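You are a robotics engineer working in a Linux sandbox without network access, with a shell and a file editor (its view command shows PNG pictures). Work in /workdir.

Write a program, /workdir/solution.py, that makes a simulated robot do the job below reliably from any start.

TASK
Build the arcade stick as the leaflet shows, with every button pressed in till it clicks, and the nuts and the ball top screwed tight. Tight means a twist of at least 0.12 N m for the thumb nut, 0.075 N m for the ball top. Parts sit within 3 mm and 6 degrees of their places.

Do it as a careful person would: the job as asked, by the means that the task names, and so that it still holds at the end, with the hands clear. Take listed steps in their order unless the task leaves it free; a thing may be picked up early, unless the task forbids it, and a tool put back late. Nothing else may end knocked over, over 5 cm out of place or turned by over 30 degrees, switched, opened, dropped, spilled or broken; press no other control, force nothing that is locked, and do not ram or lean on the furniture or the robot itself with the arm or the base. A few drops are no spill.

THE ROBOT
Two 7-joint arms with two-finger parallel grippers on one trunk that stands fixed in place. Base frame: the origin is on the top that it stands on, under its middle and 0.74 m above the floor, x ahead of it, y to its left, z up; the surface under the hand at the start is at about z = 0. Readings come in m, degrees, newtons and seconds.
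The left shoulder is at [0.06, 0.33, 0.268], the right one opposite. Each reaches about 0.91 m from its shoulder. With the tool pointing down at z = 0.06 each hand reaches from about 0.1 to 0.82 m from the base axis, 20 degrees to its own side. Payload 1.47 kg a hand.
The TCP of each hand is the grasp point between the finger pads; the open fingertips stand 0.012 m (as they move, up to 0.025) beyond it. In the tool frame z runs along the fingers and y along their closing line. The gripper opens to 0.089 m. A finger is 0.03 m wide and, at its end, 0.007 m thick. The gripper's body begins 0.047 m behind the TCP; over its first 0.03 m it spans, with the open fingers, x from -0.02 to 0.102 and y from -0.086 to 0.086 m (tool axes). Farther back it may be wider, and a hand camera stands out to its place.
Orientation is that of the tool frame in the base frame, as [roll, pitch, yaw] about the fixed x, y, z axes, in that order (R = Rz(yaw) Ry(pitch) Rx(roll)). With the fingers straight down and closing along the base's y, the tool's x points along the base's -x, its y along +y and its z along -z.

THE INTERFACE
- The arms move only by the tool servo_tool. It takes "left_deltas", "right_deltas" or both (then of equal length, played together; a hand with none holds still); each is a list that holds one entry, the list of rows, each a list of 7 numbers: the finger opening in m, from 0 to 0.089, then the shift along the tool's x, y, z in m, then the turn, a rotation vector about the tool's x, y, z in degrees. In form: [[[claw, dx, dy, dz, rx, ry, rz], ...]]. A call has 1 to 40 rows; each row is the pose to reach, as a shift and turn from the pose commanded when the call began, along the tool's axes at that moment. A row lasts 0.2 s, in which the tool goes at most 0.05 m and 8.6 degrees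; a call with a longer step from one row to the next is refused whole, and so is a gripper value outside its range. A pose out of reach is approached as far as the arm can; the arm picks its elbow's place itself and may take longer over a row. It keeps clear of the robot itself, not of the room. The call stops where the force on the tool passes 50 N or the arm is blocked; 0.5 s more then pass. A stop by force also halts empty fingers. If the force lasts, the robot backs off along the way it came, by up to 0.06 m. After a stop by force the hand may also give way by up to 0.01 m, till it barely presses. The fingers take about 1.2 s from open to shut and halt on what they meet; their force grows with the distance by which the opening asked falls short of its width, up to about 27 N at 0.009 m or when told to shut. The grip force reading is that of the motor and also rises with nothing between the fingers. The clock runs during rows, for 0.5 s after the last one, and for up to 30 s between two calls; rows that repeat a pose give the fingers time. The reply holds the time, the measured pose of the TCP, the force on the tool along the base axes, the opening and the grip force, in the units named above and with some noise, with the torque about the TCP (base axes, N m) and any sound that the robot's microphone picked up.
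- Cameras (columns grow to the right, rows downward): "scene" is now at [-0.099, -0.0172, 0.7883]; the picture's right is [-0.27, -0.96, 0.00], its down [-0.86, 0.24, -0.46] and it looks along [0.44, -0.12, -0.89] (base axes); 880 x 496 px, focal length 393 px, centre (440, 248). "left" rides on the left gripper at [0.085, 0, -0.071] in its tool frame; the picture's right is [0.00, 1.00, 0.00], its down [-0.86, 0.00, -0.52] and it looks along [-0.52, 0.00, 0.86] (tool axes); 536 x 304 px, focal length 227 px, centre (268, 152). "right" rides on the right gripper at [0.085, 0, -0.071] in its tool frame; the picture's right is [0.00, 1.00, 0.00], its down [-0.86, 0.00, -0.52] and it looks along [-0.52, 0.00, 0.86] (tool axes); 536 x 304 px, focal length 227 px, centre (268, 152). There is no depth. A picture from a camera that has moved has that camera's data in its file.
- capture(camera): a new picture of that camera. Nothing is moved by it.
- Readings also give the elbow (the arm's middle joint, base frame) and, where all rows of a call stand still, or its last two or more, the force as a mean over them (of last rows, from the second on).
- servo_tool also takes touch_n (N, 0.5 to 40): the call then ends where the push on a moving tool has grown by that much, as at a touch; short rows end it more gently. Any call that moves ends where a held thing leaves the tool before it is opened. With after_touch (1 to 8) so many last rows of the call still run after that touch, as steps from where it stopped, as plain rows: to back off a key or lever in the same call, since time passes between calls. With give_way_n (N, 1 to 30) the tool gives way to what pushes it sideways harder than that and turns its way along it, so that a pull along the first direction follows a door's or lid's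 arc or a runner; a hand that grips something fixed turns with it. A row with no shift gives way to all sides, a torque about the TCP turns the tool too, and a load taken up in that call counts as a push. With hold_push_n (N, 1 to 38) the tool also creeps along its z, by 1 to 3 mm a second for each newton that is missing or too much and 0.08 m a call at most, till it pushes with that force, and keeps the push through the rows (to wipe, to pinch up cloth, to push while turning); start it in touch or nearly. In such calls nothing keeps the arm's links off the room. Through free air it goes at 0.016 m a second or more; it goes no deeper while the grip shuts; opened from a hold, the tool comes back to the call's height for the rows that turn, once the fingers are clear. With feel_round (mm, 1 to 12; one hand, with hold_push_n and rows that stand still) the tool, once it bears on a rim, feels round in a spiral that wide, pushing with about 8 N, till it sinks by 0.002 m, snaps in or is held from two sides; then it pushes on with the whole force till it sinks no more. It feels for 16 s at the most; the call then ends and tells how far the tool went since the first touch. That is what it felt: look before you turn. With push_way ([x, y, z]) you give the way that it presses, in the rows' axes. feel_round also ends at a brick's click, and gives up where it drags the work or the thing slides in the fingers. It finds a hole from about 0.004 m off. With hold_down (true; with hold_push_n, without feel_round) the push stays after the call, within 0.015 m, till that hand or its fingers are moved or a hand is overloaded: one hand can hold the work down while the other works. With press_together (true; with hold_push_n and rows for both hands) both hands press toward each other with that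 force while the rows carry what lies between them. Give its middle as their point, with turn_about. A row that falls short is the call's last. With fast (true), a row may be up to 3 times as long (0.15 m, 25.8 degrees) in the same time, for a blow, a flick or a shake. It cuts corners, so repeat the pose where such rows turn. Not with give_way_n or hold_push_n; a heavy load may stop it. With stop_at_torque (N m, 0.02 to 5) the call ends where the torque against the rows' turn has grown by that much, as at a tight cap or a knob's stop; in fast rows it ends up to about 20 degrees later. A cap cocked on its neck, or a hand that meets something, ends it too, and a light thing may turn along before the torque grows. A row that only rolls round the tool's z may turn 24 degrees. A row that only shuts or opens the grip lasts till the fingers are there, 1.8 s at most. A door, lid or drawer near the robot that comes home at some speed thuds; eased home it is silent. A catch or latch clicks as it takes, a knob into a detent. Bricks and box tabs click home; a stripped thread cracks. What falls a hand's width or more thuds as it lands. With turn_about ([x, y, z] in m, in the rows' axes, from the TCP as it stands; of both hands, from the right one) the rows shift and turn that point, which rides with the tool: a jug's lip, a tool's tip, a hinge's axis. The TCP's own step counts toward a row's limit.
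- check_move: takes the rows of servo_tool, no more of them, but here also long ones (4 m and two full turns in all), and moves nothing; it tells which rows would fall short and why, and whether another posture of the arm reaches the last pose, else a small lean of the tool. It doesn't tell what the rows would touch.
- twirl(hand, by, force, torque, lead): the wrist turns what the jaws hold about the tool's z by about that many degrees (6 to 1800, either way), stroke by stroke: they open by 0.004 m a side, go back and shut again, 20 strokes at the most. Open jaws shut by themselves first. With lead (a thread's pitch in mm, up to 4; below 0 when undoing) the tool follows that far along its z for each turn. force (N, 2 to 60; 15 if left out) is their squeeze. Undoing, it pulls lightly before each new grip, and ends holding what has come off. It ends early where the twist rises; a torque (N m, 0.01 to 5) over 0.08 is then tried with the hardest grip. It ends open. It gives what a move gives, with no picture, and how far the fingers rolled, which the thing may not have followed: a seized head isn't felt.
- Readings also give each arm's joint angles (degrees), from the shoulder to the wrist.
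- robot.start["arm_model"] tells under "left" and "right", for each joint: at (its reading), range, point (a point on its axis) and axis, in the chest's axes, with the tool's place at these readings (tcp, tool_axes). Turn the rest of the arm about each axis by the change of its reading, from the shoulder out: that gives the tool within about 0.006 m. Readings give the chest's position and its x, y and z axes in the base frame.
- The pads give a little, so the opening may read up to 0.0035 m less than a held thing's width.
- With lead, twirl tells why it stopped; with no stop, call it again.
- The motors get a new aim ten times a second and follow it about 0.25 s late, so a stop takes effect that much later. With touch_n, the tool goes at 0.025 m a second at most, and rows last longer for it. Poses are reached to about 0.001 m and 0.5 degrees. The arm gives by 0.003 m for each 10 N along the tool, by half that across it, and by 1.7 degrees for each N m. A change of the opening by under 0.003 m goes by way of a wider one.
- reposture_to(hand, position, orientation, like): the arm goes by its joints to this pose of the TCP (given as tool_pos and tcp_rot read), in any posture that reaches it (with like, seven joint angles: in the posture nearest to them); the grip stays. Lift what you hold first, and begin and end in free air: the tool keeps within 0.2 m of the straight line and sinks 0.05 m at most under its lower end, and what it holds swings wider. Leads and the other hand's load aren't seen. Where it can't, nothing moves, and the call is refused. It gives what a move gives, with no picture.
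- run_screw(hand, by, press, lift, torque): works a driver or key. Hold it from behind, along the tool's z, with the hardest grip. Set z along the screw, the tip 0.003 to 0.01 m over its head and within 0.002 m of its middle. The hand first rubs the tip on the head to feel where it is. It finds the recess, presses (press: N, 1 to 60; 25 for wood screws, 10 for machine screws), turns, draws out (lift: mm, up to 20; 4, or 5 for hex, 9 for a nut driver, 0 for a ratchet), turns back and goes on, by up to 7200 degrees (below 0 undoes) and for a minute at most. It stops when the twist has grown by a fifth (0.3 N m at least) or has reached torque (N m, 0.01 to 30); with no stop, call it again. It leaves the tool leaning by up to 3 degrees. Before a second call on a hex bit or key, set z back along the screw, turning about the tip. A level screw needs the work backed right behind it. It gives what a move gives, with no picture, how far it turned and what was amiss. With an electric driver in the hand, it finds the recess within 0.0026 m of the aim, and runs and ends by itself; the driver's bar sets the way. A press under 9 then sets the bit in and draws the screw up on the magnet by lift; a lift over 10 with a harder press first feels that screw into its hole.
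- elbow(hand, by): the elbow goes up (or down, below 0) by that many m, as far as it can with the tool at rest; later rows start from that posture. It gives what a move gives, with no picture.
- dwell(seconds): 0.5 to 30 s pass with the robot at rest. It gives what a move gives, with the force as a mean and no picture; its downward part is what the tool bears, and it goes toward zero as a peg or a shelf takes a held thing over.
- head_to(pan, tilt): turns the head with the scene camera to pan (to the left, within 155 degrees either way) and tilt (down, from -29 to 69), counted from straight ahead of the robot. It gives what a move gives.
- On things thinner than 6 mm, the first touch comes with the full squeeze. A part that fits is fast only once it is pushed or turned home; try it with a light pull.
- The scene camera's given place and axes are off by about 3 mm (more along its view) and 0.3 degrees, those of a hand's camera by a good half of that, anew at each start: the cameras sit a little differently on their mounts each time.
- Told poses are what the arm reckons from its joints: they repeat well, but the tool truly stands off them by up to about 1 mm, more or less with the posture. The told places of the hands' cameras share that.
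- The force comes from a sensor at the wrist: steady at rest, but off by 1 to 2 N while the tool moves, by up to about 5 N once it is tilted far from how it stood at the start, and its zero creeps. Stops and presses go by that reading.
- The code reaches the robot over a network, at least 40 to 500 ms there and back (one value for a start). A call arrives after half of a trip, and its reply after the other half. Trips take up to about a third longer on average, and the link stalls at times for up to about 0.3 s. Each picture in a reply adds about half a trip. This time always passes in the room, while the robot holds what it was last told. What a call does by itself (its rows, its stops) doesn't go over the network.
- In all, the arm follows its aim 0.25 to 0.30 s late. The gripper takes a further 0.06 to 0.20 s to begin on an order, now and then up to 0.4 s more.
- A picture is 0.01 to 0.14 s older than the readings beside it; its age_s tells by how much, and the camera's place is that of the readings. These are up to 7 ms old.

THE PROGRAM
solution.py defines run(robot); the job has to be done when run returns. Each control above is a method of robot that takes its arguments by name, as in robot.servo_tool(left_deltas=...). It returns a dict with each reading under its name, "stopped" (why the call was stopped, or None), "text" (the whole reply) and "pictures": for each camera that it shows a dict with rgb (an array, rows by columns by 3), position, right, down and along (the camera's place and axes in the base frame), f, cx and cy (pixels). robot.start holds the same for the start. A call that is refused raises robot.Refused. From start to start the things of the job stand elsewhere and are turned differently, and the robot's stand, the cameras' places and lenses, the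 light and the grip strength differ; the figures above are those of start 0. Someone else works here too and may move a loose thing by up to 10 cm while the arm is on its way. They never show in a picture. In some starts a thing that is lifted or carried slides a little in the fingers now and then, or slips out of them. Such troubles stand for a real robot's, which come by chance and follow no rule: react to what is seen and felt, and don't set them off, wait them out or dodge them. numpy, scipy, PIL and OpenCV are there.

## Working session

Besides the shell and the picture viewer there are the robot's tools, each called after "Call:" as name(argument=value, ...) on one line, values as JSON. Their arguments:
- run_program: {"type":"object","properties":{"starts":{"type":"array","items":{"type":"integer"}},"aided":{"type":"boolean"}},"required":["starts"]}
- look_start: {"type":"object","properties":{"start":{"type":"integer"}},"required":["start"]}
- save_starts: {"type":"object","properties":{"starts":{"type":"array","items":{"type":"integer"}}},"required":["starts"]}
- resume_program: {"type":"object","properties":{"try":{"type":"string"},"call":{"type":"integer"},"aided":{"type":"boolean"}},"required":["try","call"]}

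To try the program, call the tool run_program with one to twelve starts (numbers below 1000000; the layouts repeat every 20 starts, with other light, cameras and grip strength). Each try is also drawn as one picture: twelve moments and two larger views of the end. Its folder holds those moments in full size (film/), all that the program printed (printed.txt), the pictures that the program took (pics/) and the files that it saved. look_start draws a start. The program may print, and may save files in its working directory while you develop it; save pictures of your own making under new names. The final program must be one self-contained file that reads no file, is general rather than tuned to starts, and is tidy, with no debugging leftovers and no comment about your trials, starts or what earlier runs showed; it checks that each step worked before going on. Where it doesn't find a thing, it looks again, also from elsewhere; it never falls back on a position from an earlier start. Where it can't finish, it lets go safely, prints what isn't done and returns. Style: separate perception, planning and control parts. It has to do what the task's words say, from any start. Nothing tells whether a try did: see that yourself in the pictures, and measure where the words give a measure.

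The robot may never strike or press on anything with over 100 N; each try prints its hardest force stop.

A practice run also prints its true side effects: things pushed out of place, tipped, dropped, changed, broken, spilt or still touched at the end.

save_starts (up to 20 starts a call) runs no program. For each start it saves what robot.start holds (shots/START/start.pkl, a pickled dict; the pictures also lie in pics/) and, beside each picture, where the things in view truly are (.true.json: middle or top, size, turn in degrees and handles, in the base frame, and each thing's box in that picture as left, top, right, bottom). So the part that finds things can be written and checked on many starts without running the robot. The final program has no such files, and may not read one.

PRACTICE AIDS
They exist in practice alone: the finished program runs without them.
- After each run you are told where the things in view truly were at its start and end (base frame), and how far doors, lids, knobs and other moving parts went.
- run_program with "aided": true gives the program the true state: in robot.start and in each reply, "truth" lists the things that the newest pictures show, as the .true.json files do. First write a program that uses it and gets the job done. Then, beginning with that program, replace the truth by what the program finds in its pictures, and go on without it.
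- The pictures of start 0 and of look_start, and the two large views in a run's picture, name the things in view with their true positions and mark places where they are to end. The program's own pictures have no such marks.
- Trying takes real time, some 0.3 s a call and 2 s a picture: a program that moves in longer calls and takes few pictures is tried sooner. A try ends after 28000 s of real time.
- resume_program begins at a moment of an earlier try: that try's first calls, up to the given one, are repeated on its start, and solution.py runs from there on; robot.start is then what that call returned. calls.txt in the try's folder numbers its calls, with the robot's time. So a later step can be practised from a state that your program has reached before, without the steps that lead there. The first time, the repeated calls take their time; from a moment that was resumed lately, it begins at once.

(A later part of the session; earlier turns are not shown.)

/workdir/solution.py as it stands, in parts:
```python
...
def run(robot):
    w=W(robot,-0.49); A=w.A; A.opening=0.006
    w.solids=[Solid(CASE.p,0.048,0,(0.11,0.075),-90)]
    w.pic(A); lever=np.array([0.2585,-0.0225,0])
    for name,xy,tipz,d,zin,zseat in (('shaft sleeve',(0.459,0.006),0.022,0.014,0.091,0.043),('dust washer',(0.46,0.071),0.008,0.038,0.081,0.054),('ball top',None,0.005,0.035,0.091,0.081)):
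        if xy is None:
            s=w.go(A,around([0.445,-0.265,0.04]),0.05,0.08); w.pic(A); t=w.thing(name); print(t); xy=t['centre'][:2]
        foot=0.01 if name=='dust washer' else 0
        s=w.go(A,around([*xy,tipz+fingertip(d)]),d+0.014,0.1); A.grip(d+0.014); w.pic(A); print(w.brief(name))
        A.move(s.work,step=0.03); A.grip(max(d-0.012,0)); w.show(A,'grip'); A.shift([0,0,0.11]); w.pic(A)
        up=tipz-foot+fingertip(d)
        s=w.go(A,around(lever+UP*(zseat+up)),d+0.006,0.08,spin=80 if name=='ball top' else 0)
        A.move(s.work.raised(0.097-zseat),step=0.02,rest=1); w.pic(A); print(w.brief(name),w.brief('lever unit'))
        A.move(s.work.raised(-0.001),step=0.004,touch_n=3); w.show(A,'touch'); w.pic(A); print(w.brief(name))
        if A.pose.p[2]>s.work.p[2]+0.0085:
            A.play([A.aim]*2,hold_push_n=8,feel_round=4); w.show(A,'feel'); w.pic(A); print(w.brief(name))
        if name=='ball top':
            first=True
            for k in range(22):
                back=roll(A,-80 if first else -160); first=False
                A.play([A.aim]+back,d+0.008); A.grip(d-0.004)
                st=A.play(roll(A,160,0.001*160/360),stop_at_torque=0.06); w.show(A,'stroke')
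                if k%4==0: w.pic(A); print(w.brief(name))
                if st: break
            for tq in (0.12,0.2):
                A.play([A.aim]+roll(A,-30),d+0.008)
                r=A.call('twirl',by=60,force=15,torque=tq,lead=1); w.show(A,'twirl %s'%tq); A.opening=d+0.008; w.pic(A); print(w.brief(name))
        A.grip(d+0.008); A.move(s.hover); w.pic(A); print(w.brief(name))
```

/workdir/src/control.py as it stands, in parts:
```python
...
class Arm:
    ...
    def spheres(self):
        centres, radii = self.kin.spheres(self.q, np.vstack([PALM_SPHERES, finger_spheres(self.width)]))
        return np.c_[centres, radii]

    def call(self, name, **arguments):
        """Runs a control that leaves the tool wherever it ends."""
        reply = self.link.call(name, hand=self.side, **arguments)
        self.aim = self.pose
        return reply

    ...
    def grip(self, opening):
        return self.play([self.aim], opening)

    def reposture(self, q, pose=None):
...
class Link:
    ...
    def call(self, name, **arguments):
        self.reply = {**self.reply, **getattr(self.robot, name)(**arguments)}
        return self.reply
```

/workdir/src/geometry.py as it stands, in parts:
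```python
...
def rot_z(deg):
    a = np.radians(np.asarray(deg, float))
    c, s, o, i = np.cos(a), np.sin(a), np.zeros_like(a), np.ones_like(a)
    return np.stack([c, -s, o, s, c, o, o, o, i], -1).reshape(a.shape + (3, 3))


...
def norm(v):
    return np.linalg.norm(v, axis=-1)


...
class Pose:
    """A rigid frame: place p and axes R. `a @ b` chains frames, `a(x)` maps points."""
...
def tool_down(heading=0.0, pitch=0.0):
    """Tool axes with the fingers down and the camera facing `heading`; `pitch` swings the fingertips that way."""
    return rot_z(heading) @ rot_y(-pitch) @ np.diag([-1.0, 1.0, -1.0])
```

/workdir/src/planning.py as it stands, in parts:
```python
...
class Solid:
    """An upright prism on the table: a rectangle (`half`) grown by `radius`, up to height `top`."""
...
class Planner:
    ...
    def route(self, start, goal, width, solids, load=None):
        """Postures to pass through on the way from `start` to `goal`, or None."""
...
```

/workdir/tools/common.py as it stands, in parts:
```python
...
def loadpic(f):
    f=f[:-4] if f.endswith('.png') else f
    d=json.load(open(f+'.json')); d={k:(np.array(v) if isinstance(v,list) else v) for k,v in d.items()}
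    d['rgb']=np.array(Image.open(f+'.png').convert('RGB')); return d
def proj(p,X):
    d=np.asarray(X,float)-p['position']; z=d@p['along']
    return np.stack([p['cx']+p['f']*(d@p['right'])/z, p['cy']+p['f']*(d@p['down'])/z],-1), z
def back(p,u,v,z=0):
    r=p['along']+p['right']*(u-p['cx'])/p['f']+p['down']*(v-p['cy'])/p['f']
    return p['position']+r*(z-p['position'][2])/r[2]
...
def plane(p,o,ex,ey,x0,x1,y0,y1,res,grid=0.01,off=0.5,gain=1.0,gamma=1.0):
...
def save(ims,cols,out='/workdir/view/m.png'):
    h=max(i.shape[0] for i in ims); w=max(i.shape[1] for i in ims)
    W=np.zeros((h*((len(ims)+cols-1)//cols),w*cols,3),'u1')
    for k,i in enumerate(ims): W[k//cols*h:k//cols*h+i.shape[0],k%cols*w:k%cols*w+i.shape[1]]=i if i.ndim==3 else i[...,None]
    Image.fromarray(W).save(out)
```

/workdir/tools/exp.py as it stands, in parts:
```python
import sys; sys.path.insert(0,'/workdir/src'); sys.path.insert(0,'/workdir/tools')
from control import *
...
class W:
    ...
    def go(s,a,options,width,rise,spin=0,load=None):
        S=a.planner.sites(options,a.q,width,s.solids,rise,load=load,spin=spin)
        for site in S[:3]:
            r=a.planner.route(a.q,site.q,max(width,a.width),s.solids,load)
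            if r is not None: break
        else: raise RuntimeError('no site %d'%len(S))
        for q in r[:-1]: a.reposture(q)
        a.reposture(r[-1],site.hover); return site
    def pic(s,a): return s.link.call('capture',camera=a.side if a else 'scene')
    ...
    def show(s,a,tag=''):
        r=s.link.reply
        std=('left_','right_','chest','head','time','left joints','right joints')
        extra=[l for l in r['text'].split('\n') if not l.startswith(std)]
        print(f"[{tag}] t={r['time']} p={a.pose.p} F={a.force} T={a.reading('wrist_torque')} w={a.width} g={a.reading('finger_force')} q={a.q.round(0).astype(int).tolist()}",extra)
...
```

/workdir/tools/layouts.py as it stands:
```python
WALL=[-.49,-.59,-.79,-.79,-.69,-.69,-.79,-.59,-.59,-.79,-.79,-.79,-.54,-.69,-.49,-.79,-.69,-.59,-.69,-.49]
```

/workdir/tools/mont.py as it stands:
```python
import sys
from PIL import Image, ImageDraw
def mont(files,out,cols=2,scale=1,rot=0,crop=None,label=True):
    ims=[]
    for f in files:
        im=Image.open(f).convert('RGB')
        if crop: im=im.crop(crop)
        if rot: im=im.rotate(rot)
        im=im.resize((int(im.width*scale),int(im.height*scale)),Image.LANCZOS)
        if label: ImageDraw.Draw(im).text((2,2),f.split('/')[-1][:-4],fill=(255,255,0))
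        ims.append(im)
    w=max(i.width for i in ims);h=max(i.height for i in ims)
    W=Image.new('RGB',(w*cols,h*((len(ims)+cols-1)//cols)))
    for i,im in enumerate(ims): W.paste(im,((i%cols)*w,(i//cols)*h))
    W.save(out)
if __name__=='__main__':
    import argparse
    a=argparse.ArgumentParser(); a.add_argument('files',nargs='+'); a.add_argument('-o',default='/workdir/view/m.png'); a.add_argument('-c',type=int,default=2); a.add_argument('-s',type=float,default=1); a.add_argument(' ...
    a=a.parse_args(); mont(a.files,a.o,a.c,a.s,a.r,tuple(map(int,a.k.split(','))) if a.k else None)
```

View /workdir/view/m.png

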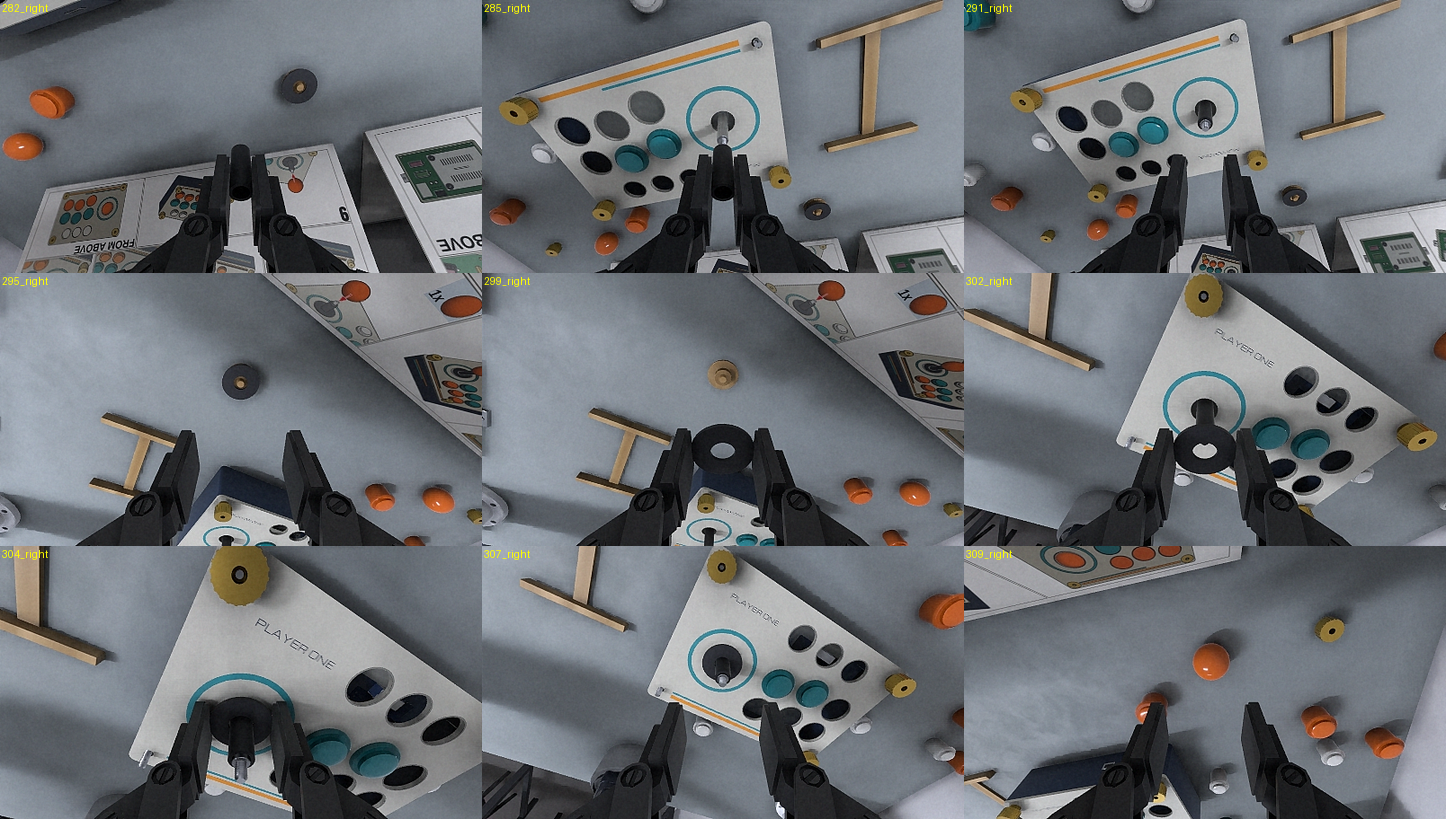

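```bash
cd /workdir && python3 - <<'EOF'
import sys; sys.path.insert(0,'tools')
from common import *
p=loadpic('runs/016_start0/pics/309_right.png')
im=p['rgb'].astype(int); m=(im[...,0]-im[...,2]>60); m[:100]=0; m[152:]=0; m[:,:240]=0; m[:,310:]=0
v,u=np.nonzero(m); print(u.mean(),v.mean(),len(u)); print(back(p,u.mean()+.5,v.mean()+.5,0.0145))
EOF
python3 - <<'EOF'
s=open('/workdir/solution.py').read()
s=s.replace("(('shaft sleeve',(0.459,0.006),0.022,0.014,0.091,0.043),('dust washer',(0.46,0.071),0.008,0.038,0.081,0.054),('ball top',None,0.005,0.035,0.091,0.081))","(('ball top',BALL,0.005,0.035,0.091,0.081),)").replace("A.opening=0.006","A.opening=0.046")
open('/workdir/solution.py','w').write(s)
EOF
```

```text
274.08666666666664 129.54416666666665 1200
[ 0.44511751 -0.27137194  0.0145    ]
```

```bash
cd /workdir && sed -i 's/BALL/(0.4451,-0.2714)/' solution.py && sed -i 's/; print(w.brief(name))//; s/; print(w.brief(name),w.brief(.lever unit.))//' solution.py
```

```text
(no output)
```

Call:
resume_program(try="016_start0", call=267, aided=true)

```text
start 0: the program ran to its end; ended at 805 s after 45 calls; force stops 0; side effects: none; picture: runs/017_start0/film.png
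truly, at the start (base frame, m): encoder board middle [0.477, 0.232, 0.006], turned 29.0 degrees; lever unit middle [0.443, -0.051, 0.042], turned 17.0 degrees; control panel middle [0.283, 0.132, 0.014], turned 3.0 degrees; shaft sleeve middle [0.459, 0.006, 0.019], turned 106.0 degrees; dust washer middle [0.46, 0.071, 0.011], turned 83.0 degrees; thumb nut middle [0.379, -0.039, 0.008], turned -54.0 degrees; thumb nut middle [0.072, -0.153, 0.008], turned 117.0 degrees; thumb nut middle [0.458, -0.175, 0.008], turned -7.0 degrees; thumb nut middle [0.447, -0.38, 0.008], turned 82.0 degrees; orange button middle [0.283, -0.449, 0.014], turned -98.0 degrees; orange button middle [0.405, -0.195, 0.014], turned -50.0 degrees; orange button middle [0.339, -0.371, 0.014], turned 128.0 degrees; teal button middle [0.317, -0.244, 0.014], turned -13.0 degrees; teal button middle [0.117, -0.216, 0.014], turned -159.0 degrees; teal button middle [0.218, -0.304, 0.014], turned 118.0 degrees; white button middle [0.149, -0.055, 0.014], turned 134.0 degrees
truly, at the end (base frame, m): encoder board middle [0.294, -0.119, 0.019], turned -91.0 degrees; lever unit middle [0.258, -0.022, 0.05], turned 1.0 degrees; control panel middle [0.265, -0.08, 0.05], turned -90.0 degrees; shaft sleeve middle [0.259, -0.022, 0.061], turned 109.0 degrees; dust washer middle [0.259, -0.022, 0.052], turned 83.0 degrees; thumb nut middle [0.328, 0.018, 0.059], turned -85.0 degrees; thumb nut middle [0.201, -0.178, 0.059], turned 50.0 degrees; thumb nut middle [0.327, -0.178, 0.059], turned -96.0 degrees; orange button middle [0.283, -0.449, 0.014], turned -98.0 degrees; orange button middle [0.405, -0.195, 0.014], turned -50.0 degrees; orange button middle [0.339, -0.371, 0.014], turned 128.0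 degrees; teal button middle [0.267, -0.082, 0.045], turned 19.0 degrees; teal button middle [0.117, -0.216, 0.014], turned -159.0 degrees; teal button middle [0.275, -0.12, 0.045], turned 178.0 degrees; white button middle [0.149, -0.055, 0.014], turned 134.0 degrees; white button middle [0.259, -0.235, 0.014], turned -132.0 degrees
[grip] t=722.4 p=[ 0.4454 -0.2719  0.0291] F=[ 0.  -0.3 -0.5] T=[0.03 0.03 0.  ] w=0.0347 g=26.4 q=[3, 8, 6, 146, -2, 26, 40] ['stops so far: 2']
[touch] t=730.7 p=[ 0.2585 -0.0224  0.1144] F=[ 0.2 -0.2  0.3] T=[-0.01  0.07  0.  ] w=0.0347 g=26.7 q=[27, -11, 31, 148, 8, 42, 36] ['stops so far: 2', "stopped in row 5 (right hand): the force on the tool changed by as much as was asked; the commanded pose now lies on the row's line, as far along as the tool got"]
[stroke] t=737.2 p=[ 0.2585 -0.0226  0.1143] F=[-0.1  0.3 -1. ] T=[-0.04  0.07 -0.01] w=0.0347 g=6.9 q=[17, -12, 40, 147, 11, 43, 114] ['stops so far: 2']
[stroke] t=743.2 p=[ 0.2586 -0.0226  0.1137] F=[-1.6  0.7 -0.3] T=[-0.07  0.16  0.  ] w=0.0344 g=7.6 q=[18, -12, 40, 148, 11, 42, 114] ['stops so far: 2']
[stroke] t=749.2 p=[ 0.2588 -0.0224  0.1132] F=[-0.1  0.8 -0.5] T=[-0.04  0.03  0.01] w=0.0341 g=4.6 q=[18, -12, 40, 147, 11, 42, 114] ['stops so far: 2']
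[stroke] t=755.4 p=[ 0.2583 -0.0225  0.1128] F=[ 0.4  1.1 -0.4] T=[-0.09  0.1  -0.01] w=0.0344 g=5.6 q=[18, -12, 40, 148, 11, 42, 114] ['stops so far: 2']
[stroke] t=761.2 p=[ 0.2584 -0.0227  0.1123] F=[-0.4  0.1  0. ] T=[-0.01  0.03 -0.02] w=0.0347 g=8.0 q=[18, -11, 40, 148, 11, 42, 114] ['stops so far: 2']
[stroke] t=767.4 p=[ 0.2586 -0.0226  0.112 ] F=[ 0.  -0.1 -0.2] T=[-0.02  0.01 -0.01] w=0.0347 g=7.9 q=[18, -11, 40, 147, 11, 42, 114] ['stops so far: 2']
[stroke] t=773.8 p=[ 0.2585 -0.0222  0.1114] F=[ 1.   0.1 -0.1] T=[-0.04  0.   -0.02] w=0.0347 g=8.1 q=[24, -11, 34, 148, 9, 42, 69] ['stops so far: 2', 'stopped in row 7 (right hand): the torque grew by the amount asked; the commanded pose is now the measured one']
[twirl 0.12] t=788.0 p=[ 0.2584 -0.0222  0.1115] F=[ 0.2  0.9 -0.6] T=[-0.12  0.04  0.  ] w=0.0508 g=0.0 q=[25, -10, 32, 148, 8, 41, 54] ['stops so far: 2', 'fingers rolled: 11.0', 'strokes: 2', 'stopped: the twist at the wrist rose to the torque asked for']
[twirl 0.2] t=802.5 p=[ 0.2579 -0.0222  0.1115] F=[ 0.3  0.6 -0.2] T=[-0.09  0.05  0.  ] w=0.0508 g=0.1 q=[28, -10, 30, 148, 8, 41, 35] ['stops so far: 2', 'fingers rolled: 1.0', 'strokes: 2', 'stopped: the twist at the wrist rose to the torque asked for']
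```

```bash
cd /workdir
python3 tools/mont.py $(ls runs/017_start0/pics/*_right.png | sed -n '3,6p;10,12p' | tail -6) -c 3 -s 0.9
```

```text
(no output)
```

View /workdir/view/m.png

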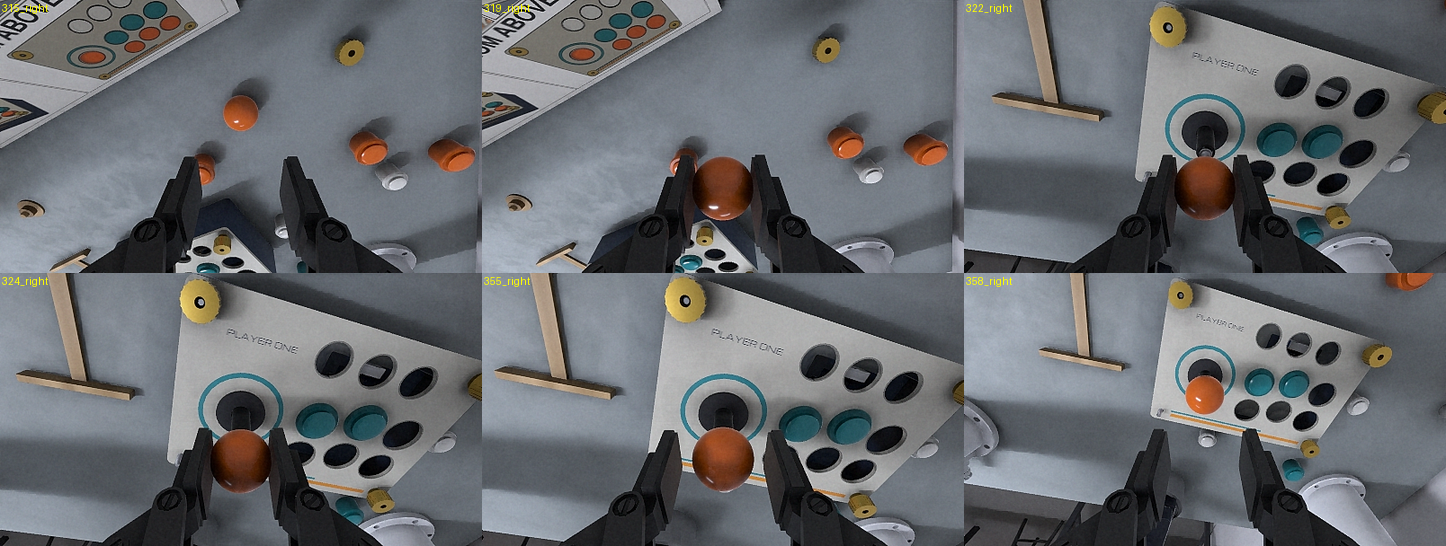

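```bash
cd /workdir && ls runs/008_start3/pics/*.png; python3 tools/mont.py shots/{1,2,4,9,12,15}/pics/000_scene.png -c 2 -s 0.85
```

```text
runs/008_start3/pics/000_left.png
runs/008_start3/pics/000_right.png
runs/008_start3/pics/000_scene.png
runs/008_start3/pics/002_scene.png
```

View /workdir/view/m.png

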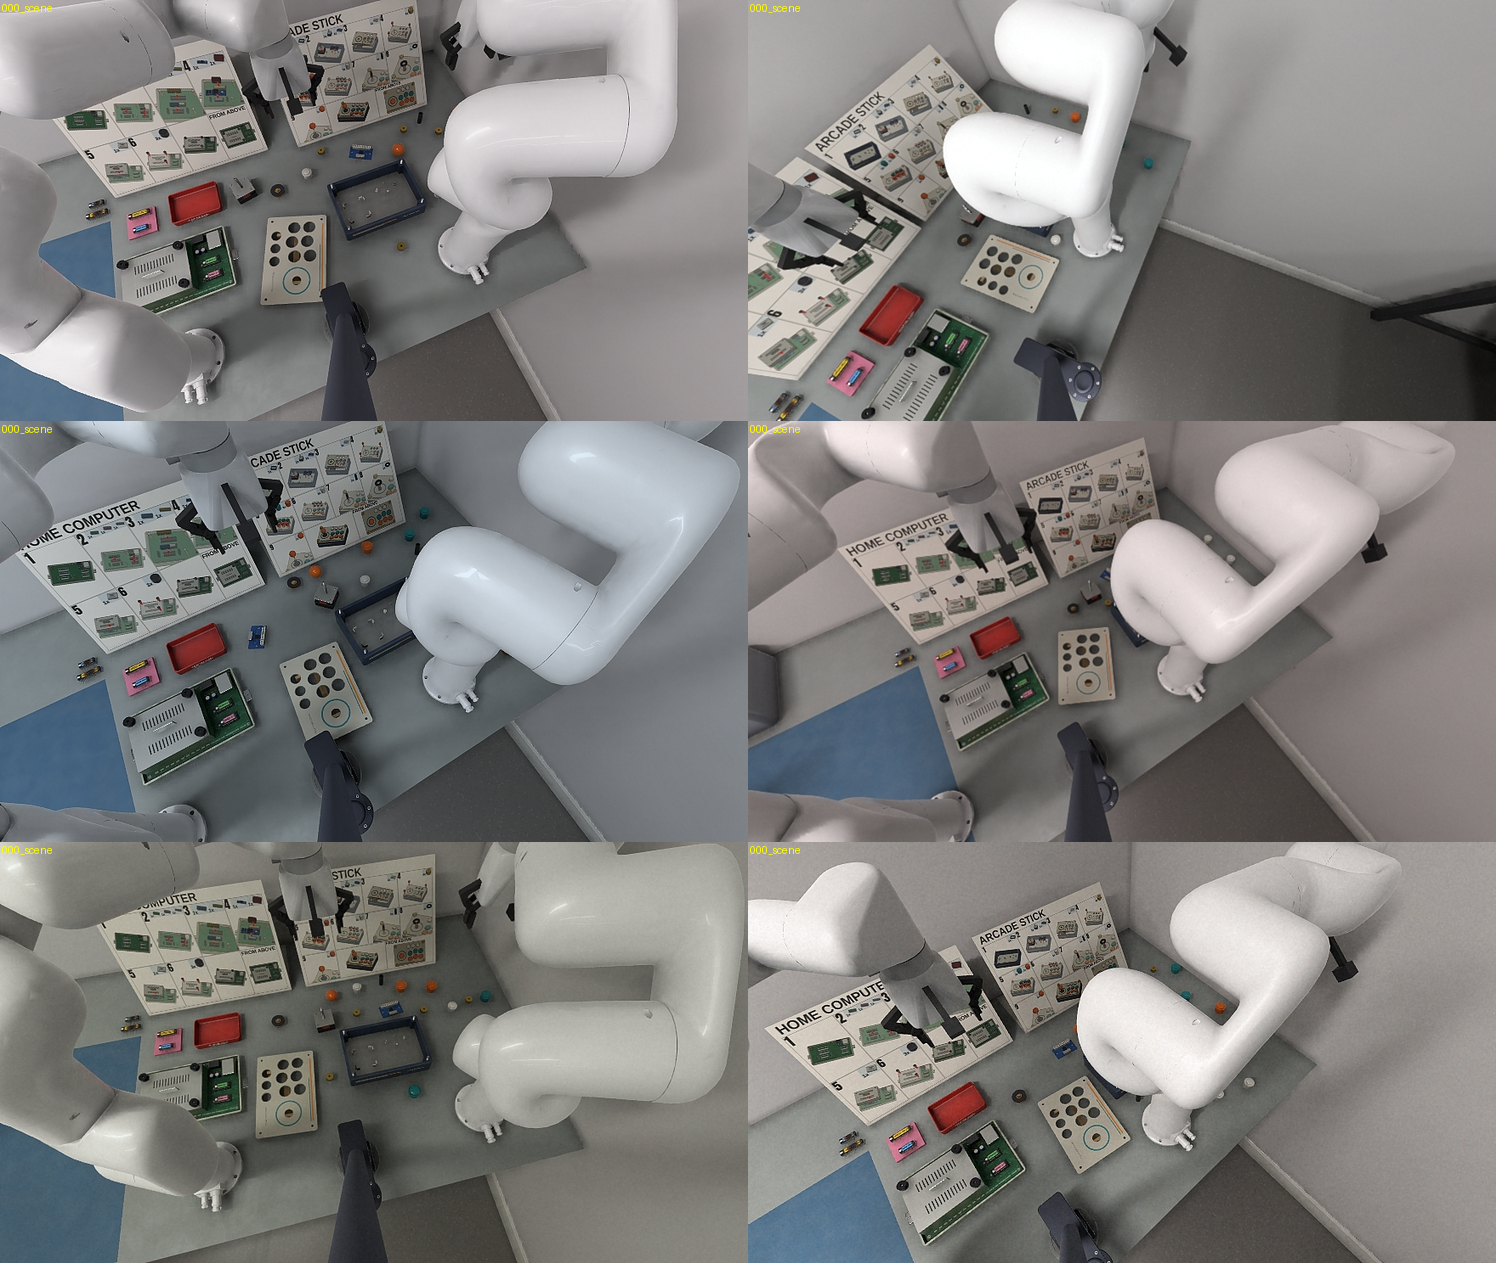

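```bash
cd /workdir && cat > solution.py <<'EOF'
import sys,os,time; sys.path.insert(0,'/workdir/tools')
from exp import *
from layouts import WALL
def views_of(target,distance):
    out=[]
    for heading in range(0,360,30):
        for pitch in (-46,-31,-15,0):
            R=tool_down(heading,pitch); cam=Pose(R=R)@CAMERA_IN_TOOL
            out.append((Pose(target-distance*cam.R[:,2]-cam.p,R),abs(pitch+31)/10+3*abs(np.sin(np.radians(heading)))))
    return out
def run(robot):
    wall=WALL[int(os.getcwd().split('start')[-1])%20]
    w=W(robot,-0.49,0.48); A=w.A; L=w.L
    sp=A.spheres(); w.room.wall_y=min((sp[:,1]-sp[:,3]).min()-0.005,-0.48); print('prior',w.room.wall_y,wall)
    w.solids=[Solid(np.array([0.3,-0.2,0]),0.1,0,(0.4,0.8),0)]
    for q in L.planner.route(L.q,np.array([-25,-30,0,125,0,85,0.]),0.089,w.solids): L.reposture(q)
    A.grip(0.004)
    w.go(A,views_of(np.array([0.33,-0.28,0]),0.45),0.004,0); w.pic(A); w.show(A,'over')
    w.link.call('head_to',pan=-60,tilt=66); w.pic(None)
    w.room.wall_y=wall
    ys=np.linspace(wall+0.14,0.12,int(np.ceil((0.12-wall-0.14)/0.27))+1)
    for x,y in [(0.4,y) for y in ys[::-1]]+[(0.14,y) for y in ys]:
        t=time.time()
        try: w.go(A,views_of(np.array([x,y,0]),0.29),0.004,0)
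        except RuntimeError as e: print(x,y,e); continue
        print(x,round(y,2),round(time.time()-t,1),A.q.round().astype(int).tolist(),w.link.reply['stopped'] or '', [l for l in w.link.reply['text'].split('\n') if 'lean' in l] or ''); w.pic(A)
EOF
sed -i 's/^    def show(s,a,tag=..):/    def show(s,a,tag="",quiet=False):/' tools/exp.py
```

```text
(no output)
```

Call:
run_program(starts=[20,22,21,29], aided=true)

```text
start 20: the program ran to its end; ended at 34 s after 21 calls; force stops 0; side effects: none; picture: runs/018_start20/film.png
truly, at the start (base frame, m): encoder board middle [0.477, 0.232, 0.006], turned 29.0 degrees; lever unit middle [0.443, -0.051, 0.042], turned 17.0 degrees; control panel middle [0.283, 0.132, 0.014], turned 3.0 degrees; shaft sleeve middle [0.459, 0.006, 0.019], turned 106.0 degrees; dust washer middle [0.46, 0.071, 0.011], turned 83.0 degrees; thumb nut middle [0.379, -0.039, 0.008], turned -54.0 degrees; thumb nut middle [0.072, -0.153, 0.008], turned 117.0 degrees; thumb nut middle [0.458, -0.175, 0.008], turned -7.0 degrees; thumb nut middle [0.447, -0.38, 0.008], turned 82.0 degrees; orange button middle [0.405, -0.195, 0.014], turned -50.0 degrees; orange button middle [0.339, -0.371, 0.014], turned 128.0 degrees; teal button middle [0.317, -0.244, 0.014], turned -13.0 degrees; teal button middle [0.117, -0.216, 0.014], turned -159.0 degrees; teal button middle [0.218, -0.304, 0.014], turned 118.0 degrees; white button middle [0.149, -0.055, 0.014], turned 134.0 degrees; white button middle [0.259, -0.235, 0.014], turned -132.0 degrees
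truly, at the end (base frame, m): encoder board middle [0.477, 0.232, 0.006], turned 29.0 degrees; lever unit middle [0.443, -0.051, 0.042], turned 17.0 degrees; control panel middle [0.283, 0.132, 0.014], turned 3.0 degrees; shaft sleeve middle [0.459, 0.006, 0.019], turned 106.0 degrees; dust washer middle [0.46, 0.071, 0.011], turned 83.0 degrees; thumb nut middle [0.379, -0.039, 0.008], turned -54.0 degrees; thumb nut middle [0.072, -0.153, 0.008], turned 117.0 degrees; thumb nut middle [0.458, -0.175, 0.008], turned -7.0 degrees; orange button middle [0.405, -0.195, 0.014], turned -50.0 degrees; teal button middle [0.317, -0.244, 0.014], turned -13.0 degrees; teal button middle [0.117, -0.216, 0.014], turned -159.0 degrees; white button middle [0.149, -0.055, 0.014], turned 134.0 degrees; ball top middle [0.445, -0.271, 0.016], turned 114.0 degrees; panel rest middle [0.283, 0.132, 0.006], turned 3.0 degrees; black thumb nut middle [0.313, 0.406, 0.052], turned -90.0 degrees; arcade stick case middle [0.265, -0.08, 0.031], turned -90.0 degrees
prior -0.48931124264668535 -0.49
[over] t=9.7 p=[ 0.2943 -0.2797  0.3452] F=[-0.8  0.6  0.8] T=[-0.09 -0.05 -0.02] w=0.0035 g=0.0 q=[-8, -80, 13, 157, 15, 72, -3] ['taken']
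0.4 0.12 6.3 [64, 9, 0, 119, -41, 45, 92]  
0.4 -0.12 4.2 [14, -34, 30, 162, -10, 25, 52]  
0.4 -0.35 2.2 [-3, -52, 15, 174, -13, 33, 48]  
0.14 -0.35 5.3 [-66, -29, 61, 145, 11, 96, 157]  
0.14 -0.12 5.4 [-20, 63, 140, 161, -52, 105, 147]  
0.14 0.12 5.4 [-42, -4, 139, 124, -32, 62, 115]

start 22: the program ran to its end; ended at 49 s after 26 calls; force stops 0; side effects: none; picture: runs/018_start22/film.png
truly, at the start (base frame, m): encoder board middle [0.478, -0.355, 0.006], turned 58.0 degrees; lever unit middle [0.419, -0.246, 0.042], turned -180.0 degrees; control panel middle [0.224, -0.145, 0.014], turned 2.0 degrees; shaft sleeve middle [0.501, -0.682, 0.019], turned -95.0 degrees; dust washer middle [0.399, -0.172, 0.011], turned 83.0 degrees; thumb nut middle [0.422, -0.488, 0.008], turned -49.0 degrees; thumb nut middle [0.409, -0.577, 0.008], turned -176.0 degrees; thumb nut middle [0.409, -0.725, 0.008], turned 112.0 degrees; thumb nut middle [0.463, -0.461, 0.008], turned 11.0 degrees; orange button middle [0.323, -0.719, 0.014], turned 92.0 degrees; orange button middle [0.291, -0.629, 0.014], turned -143.0 degrees; orange button middle [0.202, -0.723, 0.014], turned 25.0 degrees; teal button middle [0.2, -0.642, 0.014], turned -86.0 degrees; teal button middle [0.007, -0.629, 0.014], turned -70.0 degrees; teal button middle [0.124, -0.677, 0.014], turned 138.0 degrees; white button middle [0.155, -0.272, 0.014], turned 99.0 degrees
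truly, at the end (base frame, m): encoder board middle [0.478, -0.355, 0.006], turned 58.0 degrees; lever unit middle [0.419, -0.246, 0.042], turned -180.0 degrees; control panel middle [0.224, -0.145, 0.014], turned 2.0 degrees; dust washer middle [0.399, -0.172, 0.011], turned 83.0 degrees; thumb nut middle [0.422, -0.488, 0.008], turned -49.0 degrees; thumb nut middle [0.463, -0.461, 0.008], turned 11.0 degrees; teal button middle [0.007, -0.629, 0.014], turned -70.0 degrees; white button middle [0.155, -0.272, 0.014], turned 99.0 degrees; ball top middle [0.504, -0.61, 0.016], turned -145.0 degrees; black thumb nut middle [0.217, 0.106, 0.052], turned -90.0 degrees; sound chip middle [0.227, 0.054, 0.017], turned -90.0 degrees; tin shield middle [0.265, 0.168, 0.037], turned -90.0 degrees; system chip middle [0.263, 0.054, 0.017], turned -90.0 degrees; black thumb nut middle [0.313, 0.106, 0.052], turned -90.0 degrees; black thumb nut middle [0.313, 0.23, 0.052], turned -90.0 degrees; panel rest middle [0.224, -0.145, 0.006], turned 2.0 degrees
prior -0.7212983839093058 -0.79
[over] t=9.4 p=[ 0.2943 -0.2793  0.3458] F=[-0.1  0.   0.2] T=[0. 0. 0.] w=0.0048 g=0.1 q=[-27, -85, 19, 155, 30, 79, -18] ['taken']
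0.4 0.12 5.2 [64, 9, 0, 119, -41, 45, 92]  
0.4 -0.14 3.1 [45, -33, -7, 162, -44, 33, 72]  
0.4 -0.39 4.4 [-50, -26, 13, 153, -135, -35, 110]  
0.4 -0.65 4.1 [-95, 15, 34, 114, -151, -43, 97]  
0.14 -0.65 3.5 [-120, -8, 7, 142, -137, -50, 68]  
0.14 -0.39 10.7 [-46, -48, 29, 159, 5, 92, 148]  
0.14 -0.14 5.8 [96, -56, 14, 169, -19, 75, 110]  
0.14 0.12 5.4 [120, 3, -22, 124, -34, 62, 116]

start 21: the program ran to its end; ended at 39 s after 22 calls; force stops 0; side effects: none; picture: runs/018_start21/film.png
truly, at the start (base frame, m): encoder board middle [0.432, -0.2, 0.006], turned 61.0 degrees; lever unit middle [0.427, 0.138, 0.042], turned -168.0 degrees; control panel middle [0.196, 0.063, 0.014], turned -19.0 degrees; shaft sleeve middle [0.471, -0.406, 0.019], turned -159.0 degrees; dust washer middle [0.396, 0.054, 0.011], turned 78.0 degrees; thumb nut middle [0.124, -0.189, 0.008], turned 146.0 degrees; thumb nut middle [0.457, -0.346, 0.008], turned -113.0 degrees; thumb nut middle [0.475, -0.095, 0.008], turned -113.0 degrees; thumb nut middle [0.411, -0.44, 0.008], turned -129.0 degrees; orange button middle [0.45, -0.522, 0.014], turned 123.0 degrees; teal button middle [0.324, -0.525, 0.014], turned 25.0 degrees; teal button middle [0.322, -0.428, 0.014], turned -156.0 degrees; white button middle [0.414, -0.035, 0.014], turned -7.0 degrees; white button middle [0.224, -0.344, 0.014], turned 153.0 degrees; ball top middle [0.393, -0.3, 0.016], turned -176.0 degrees; washer stand middle [0.396, 0.054, 0.008], turned 78.0 degrees
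truly, at the end (base frame, m): encoder board middle [0.432, -0.2, 0.006], turned 61.0 degrees; lever unit middle [0.427, 0.138, 0.042], turned -168.0 degrees; control panel middle [0.196, 0.063, 0.014], turned -19.0 degrees; shaft sleeve middle [0.471, -0.406, 0.019], turned -159.0 degrees; dust washer middle [0.396, 0.054, 0.011], turned 78.0 degrees; thumb nut middle [0.124, -0.189, 0.008], turned 146.0 degrees; thumb nut middle [0.457, -0.346, 0.008], turned -113.0 degrees; thumb nut middle [0.475, -0.095, 0.008], turned -113.0 degrees; thumb nut middle [0.411, -0.44, 0.008], turned -129.0 degrees; orange button middle [0.259, -0.4, 0.014], turned 76.0 degrees; orange button middle [0.45, -0.522, 0.014], turned 123.0 degrees; teal button middle [0.322, -0.428, 0.014], turned -156.0 degrees; white button middle [0.414, -0.035, 0.014], turned -7.0 degrees; white button middle [0.224, -0.344, 0.014], turned 153.0 degrees; ball top middle [0.393, -0.3, 0.016], turned -176.0 degrees; panel rest middle [0.196, 0.063, 0.006], turned -19.0 degrees
prior -0.578022110839509 -0.59
[over] t=9.7 p=[ 0.2938 -0.2799  0.3454] F=[0.1 1.3 0.7] T=[-0.13  0.06 -0.09] w=0.0035 g=0.0 q=[-4, -80, 12, 157, 11, 71, 1] ['taken']
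0.4 0.12 3.4 [60, 9, 5, 119, -42, 46, 93]  
0.4 -0.07 2.9 [55, -22, -7, 153, -46, 36, 84]  
0.4 -0.26 2.5 [32, -39, -3, 164, -41, 46, 87]  
0.4 -0.45 4.4 [-14, -48, -16, 173, 4, 26, -32]  
0.14 -0.45 6.1 [-46, -38, 18, 156, -6, 87, 148]  
0.14 -0.26 8.7 [28, -42, -11, 158, 4, 92, -159]  
0.14 -0.07 2.8 [38, -18, 9, 142, 25, 78, -144]  
0.14 0.12 2.5 [52, 12, 12, 112, 26, 73, -128]

start 29: the program ran to its end; ended at 45 s after 26 calls; force stops 0; side effects: none; picture: runs/018_start29/film.png
truly, at the start (base frame, m): encoder board middle [0.461, -0.346, 0.006], turned 27.0 degrees; lever unit middle [0.425, -0.252, 0.042], turned -92.0 degrees; control panel middle [0.224, -0.119, 0.014], turned -26.0 degrees; shaft sleeve middle [0.382, -0.464, 0.019], turned -45.0 degrees; dust washer middle [0.409, -0.178, 0.011], turned 75.0 degrees; thumb nut middle [0.146, -0.51, 0.008], turned 32.0 degrees; thumb nut middle [0.367, -0.28, 0.008], turned 110.0 degrees; thumb nut middle [0.474, -0.637, 0.008], turned -52.0 degrees; thumb nut middle [0.385, -0.367, 0.008], turned 12.0 degrees; orange button middle [0.316, -0.525, 0.014], turned 98.0 degrees; orange button middle [0.237, -0.56, 0.014], turned -172.0 degrees; orange button middle [0.258, -0.639, 0.014], turned 171.0 degrees; teal button middle [0.07, -0.6, 0.014], turned 111.0 degrees; teal button middle [0.398, -0.631, 0.014], turned -46.0 degrees; teal button middle [0.054, -0.509, 0.014], turned 150.0 degrees; white button middle [0.41, -0.723, 0.014], turned -100.0 degrees
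truly, at the end (base frame, m): encoder board middle [0.461, -0.346, 0.006], turned 27.0 degrees; lever unit middle [0.425, -0.252, 0.042], turned -92.0 degrees; control panel middle [0.224, -0.119, 0.014], turned -26.0 degrees; dust washer middle [0.409, -0.178, 0.011], turned 75.0 degrees; thumb nut middle [0.367, -0.28, 0.008], turned 110.0 degrees; thumb nut middle [0.385, -0.367, 0.008], turned 12.0 degrees; orange button middle [0.316, -0.525, 0.014], turned 98.0 degrees; black thumb nut middle [0.217, 0.106, 0.052], turned -90.0 degrees; sound chip middle [0.227, 0.054, 0.017], turned -90.0 degrees; tin shield middle [0.265, 0.168, 0.037], turned -90.0 degrees; system chip middle [0.263, 0.054, 0.017], turned -90.0 degrees; panel rest middle [0.224, -0.119, 0.006], turned -26.0 degrees; new memory chip middle [0.418, 0.205, 0.013], turned -90.0 degrees; red scrap tray middle [0.44, 0.065, 0.011], turned -90.0 degrees; chip pad middle [0.44, 0.205, 0.004], turned -90.0 degrees; new video chip middle [0.462, 0.205, 0.013], turned -90.0 degrees
prior -0.7207646578248008 -0.79
[over] t=9.3 p=[ 0.2937 -0.2797  0.3447] F=[ 0.2 -0.2 -0.8] T=[ 0.02 -0.02  0.01] w=0.0036 g=0.0 q=[-27, -85, 19, 155, 30, 79, -18] ['taken']
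0.4 0.12 6.1 [64, 9, 0, 119, -41, 46, 92]  
0.4 -0.14 2.7 [45, -33, -7, 162, -44, 34, 73]  
0.4 -0.39 5.6 [-49, -26, 14, 152, -136, -35, 112]  
0.4 -0.65 3.2 [-96, 15, 34, 114, -151, -43, 97]  
0.14 -0.65 2.3 [-120, -8, 7, 142, -137, -51, 67]  
0.14 -0.39 10.7 [-46, -48, 29, 159, 5, 93, 148]  
0.14 -0.14 5.0 [96, -56, 14, 169, -19, 75, 110]  
0.14 0.12 5.9 [120, 3, -22, 124, -34, 62, 116]
```

```bash
cd /workdir; python3 tools/mont.py $(ls runs/018_start22/pics/*_right.png | tail -9) -c 3 -s 0.95
```

```text
(no output)
```

View /workdir/view/m.png

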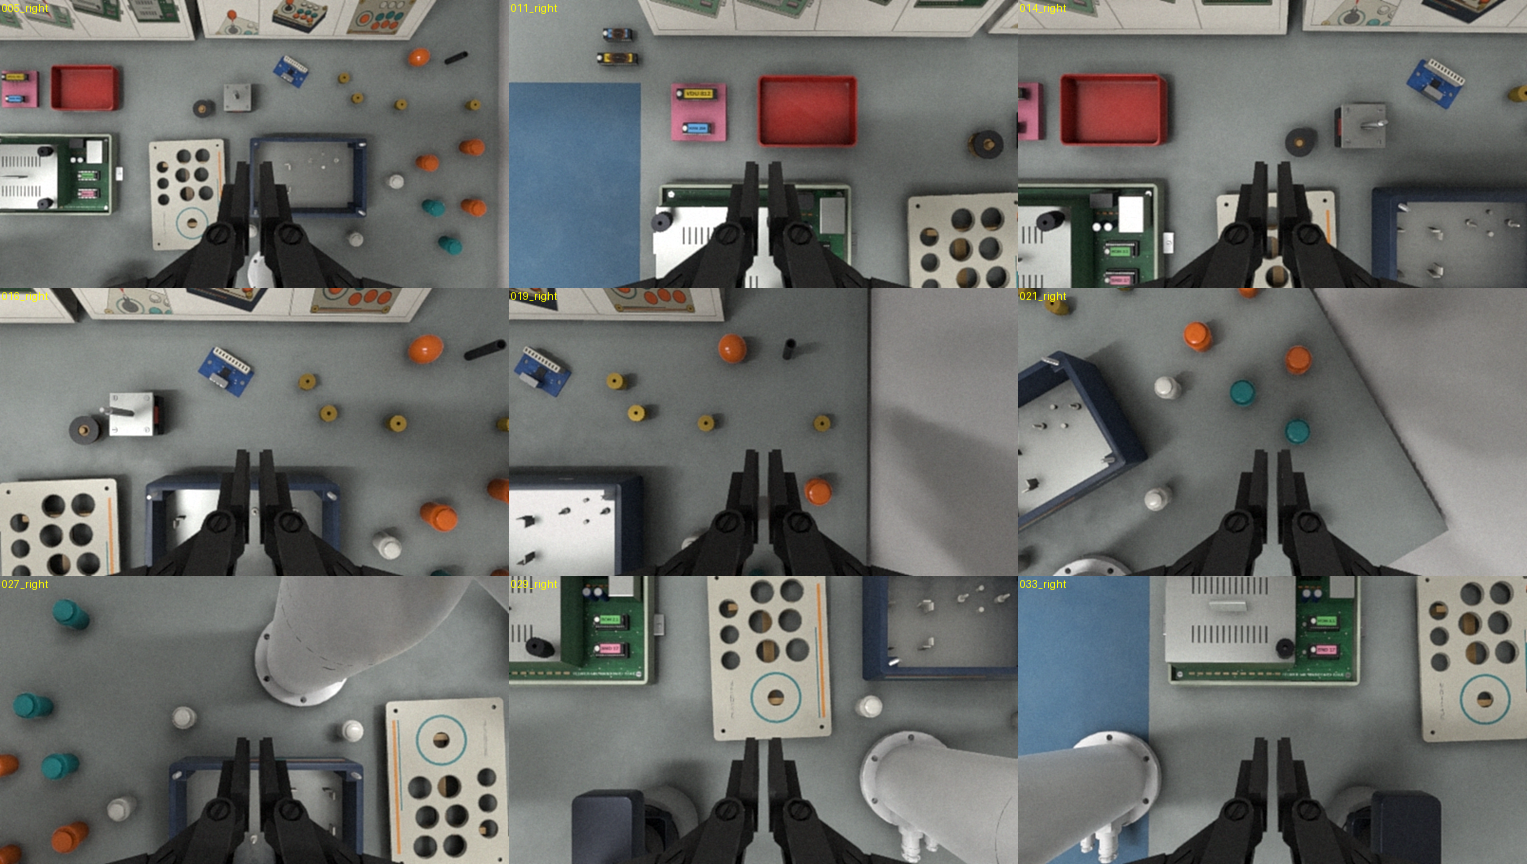

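```bash
cd /workdir && ls runs/018_start22/pics | head -8 | tr '\n' ' '; cat > tools/alltruth.py <<'EOF'
import json,glob,re,numpy as np
def layout_truth(l):
    seen=[]
    files=glob.glob(f'/workdir/shots/{l}/pics/000_*.true.json')
    for d in glob.glob('/workdir/runs/*_start*'):
        if int(d.split('start')[-1])%20==l: files+=glob.glob(d+'/pics/000_*.true.json')+glob.glob(d+'/survey*.true.json')
    for f in files:
        for t in json.load(open(f))['things']:
            if not any(s['name']==t['name'] and np.linalg.norm(np.subtract(s['centre'],t['centre']))<0.01 for s in seen): seen.append(t)
    return seen
EOF
python3 - <<'EOF'
import sys; sys.path.insert(0,'/workdir/tools')
from common import *; from alltruth import *
import collections
S=collections.defaultdict(list)
for l in range(20):
    T=layout_truth(l)
    c=collections.Counter(t['name'] for t in T); print(l,len(T),end='; ')
    for cam in ('left','right','scene'):
        p=loadpic(f'/workdir/shots/{l}/pics/000_{cam}.png'); rgb=p['rgb'].astype('f4')
        hsv=cv2.cvtColor(rgb/255,cv2.COLOR_RGB2HSV); m=(hsv[...,1]<0.25)&(hsv[...,2]>0.2)&(hsv[...,2]<0.95)
        med=np.median(rgb[m],0); wb=rgb/med*med.mean(); hsv=cv2.cvtColor(wb/255,cv2.COLOR_RGB2HSV)
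        for t in json.load(open(f'/workdir/shots/{l}/pics/000_{cam}.true.json'))['things']:
            X=np.array(t['centre']); 
            if t['name']=='dust washer': X=X+[0.013,0,0]
            if t['name']=='encoder board': a=np.radians(t['yaw']); X=X+[0.024*np.cos(a)-0.012*np.sin(a),0.024*np.sin(a)+0.012*np.cos(a),-0.004]
            uv,z=proj(p,X); u,v=np.round(uv-.5).astype(int)
            if 12<u<rgb.shape[1]-12 and 12<v<rgb.shape[0]-12:
                k=int(0.04*p['f']/z); loc=np.median(hsv[max(v-k,0):v+k,max(u-k,0):u+k,2])
                h=np.median(hsv[v-1:v+2,u-1:u+2].reshape(-1,3),0); S[t['name']].append([*h,h[2]/loc])
print()
np.set_printoptions(precision=2,suppress=True,linewidth=200)
for k,v in S.items():
    v=np.array(v)
    if len(v)>5: print(k,len(v),*[np.percentile(v[:,j],[3,15,50,85,97]) for j in range(4)])
EOF
```

```text
000_left.json 000_left.png 000_right.json 000_right.png 000_scene.json 000_scene.png 005_right.json 005_right.png 0 16; 1 16; 2 16; 3 16; 4 16; 5 16; 6 16; 7 16; 8 16; 9 16; 10 16; 11 16; 12 16; 13 16; 14 16; 15 16; 16 16; 17 16; 18 16; 19 16; 
encoder board 53 [216.35 218.05 220.07 222.1  336.5 ] [0.02 0.32 0.62 0.66 0.68] [0.22 0.29 0.37 0.52 0.94] [0.86 0.88 0.98 1.04 1.09]
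lever unit 54 [ 43.14  73.14 148.1  277.08 310.93] [0.01 0.02 0.03 0.04 0.04] [0.15 0.24 0.3  0.39 0.67] [0.5  0.6  0.89 1.08 1.31]
shaft sleeve 48 [ 42.8  150.49 204.64 240.   267.92] [0.02 0.04 0.07 0.1  0.18] [0.05 0.07 0.1  0.17 0.87] [0.17 0.2  0.26 0.81 1.02]
dust washer 52 [ 29.    31.66 204.14 271.17 285.06] [0.03 0.04 0.08 0.21 0.34] [0.1  0.13 0.17 0.25 0.31] [0.32 0.36 0.41 0.52 0.79]
thumb nut 167 [ 38.37  39.94  41.82 224.49 245.76] [0.01 0.02 0.59 0.65 0.76] [0.15 0.32 0.44 0.79 0.95] [0.65 0.91 1.03 1.34 1.5 ]
orange button 114 [ 18.63  19.48  20.51 224.85 240.  ] [0.01 0.02 0.8  0.83 0.86] [0.44 0.5  0.65 0.85 0.95] [1.   1.   1.52 1.77 1.84]
teal button 109 [182.44 183.56 184.76 224.76 256.14] [0.01 0.02 0.66 0.7  0.74] [0.25 0.32 0.43 0.81 0.95] [0.82 0.94 1.01 1.1  1.16]
control panel 24 [32.56 33.53 34.48 51.79 63.83] [0.06 0.1  0.45 0.48 0.49] [0.13 0.18 0.27 0.33 0.39] [0.18 0.31 0.52 0.54 0.63]
white button 56 [ 18.69  26.48  45.87 240.3  348.87] [0.01 0.02 0.04 0.05 0.06] [0.46 0.53 0.64 0.83 0.91] [0.99 1.   1.59 1.85 1.89]
ball top 11 [16.46 16.87 19.83 20.65 20.88] [0.62 0.68 0.79 0.82 0.83] [0.49 0.52 0.56 0.76 0.78] [1.34 1.53 1.7  1.8  1.96]
```

```bash
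cd /workdir && ls runs/006_start0/pics/*.png | sed 's/.*\///' | tr '\n' ' '; python3 - <<'EOF'
import sys; sys.path.insert(0,'/workdir/tools'); sys.path.insert(0,'/workdir/src')
from common import *; from geometry import *
import glob
L=sorted(glob.glob('runs/006_start0/pics/*_left.png')); R=sorted(glob.glob('runs/006_start0/pics/*_right.png'))
ims=[]
B=rot_z(29)
for f in L[4:7]:
    p=loadpic(f); print(f,(p['position']-[0.477,0.232,0])@B)
    ims.append(plane(p,[0.477,0.232,0.002],B[:,0],-B[:,1],-0.05,0.05,-0.04,0.04,0.0002,grid=0.01,gamma=0.7))
B=rot_z(17)
for f in R[1:4]:
    p=loadpic(f); print(f,(p['position']-[0.443,-0.051,0])@B)
    ims.append(plane(p,[0.443,-0.051,0.034],B[:,0],-B[:,1],-0.05,0.05,-0.04,0.04,0.0002,grid=0.01,gamma=0.7))
save(ims,3)
EOF
```

```text
000_left.png 000_right.png 000_scene.png 005_left.png 007_left.png 010_left.png 013_right.png 017_right.png 021_right.png 024_right.png 029_right.png 033_left.png 035_left.png 037_left.png 041_left.png 046_left.png 048_left.png 052_left.png runs/006_start0/pics/033_left.png [ 0.07299935 -0.0075356   0.2312    ]
runs/006_start0/pics/035_left.png [ 0.08441463 -0.00014295  0.1406    ]
runs/006_start0/pics/037_left.png [ 0.08449259 -0.00041483  0.0965    ]
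runs/006_start0/pics/013_right.png [-0.00081607 -0.08612464  0.2295    ]
runs/006_start0/pics/017_right.png [-0.00014117 -0.08528529  0.1177    ]
runs/006_start0/pics/021_right.png [ 1.45718269e-04 -8.53729979e-02  1.97800000e-01]
```

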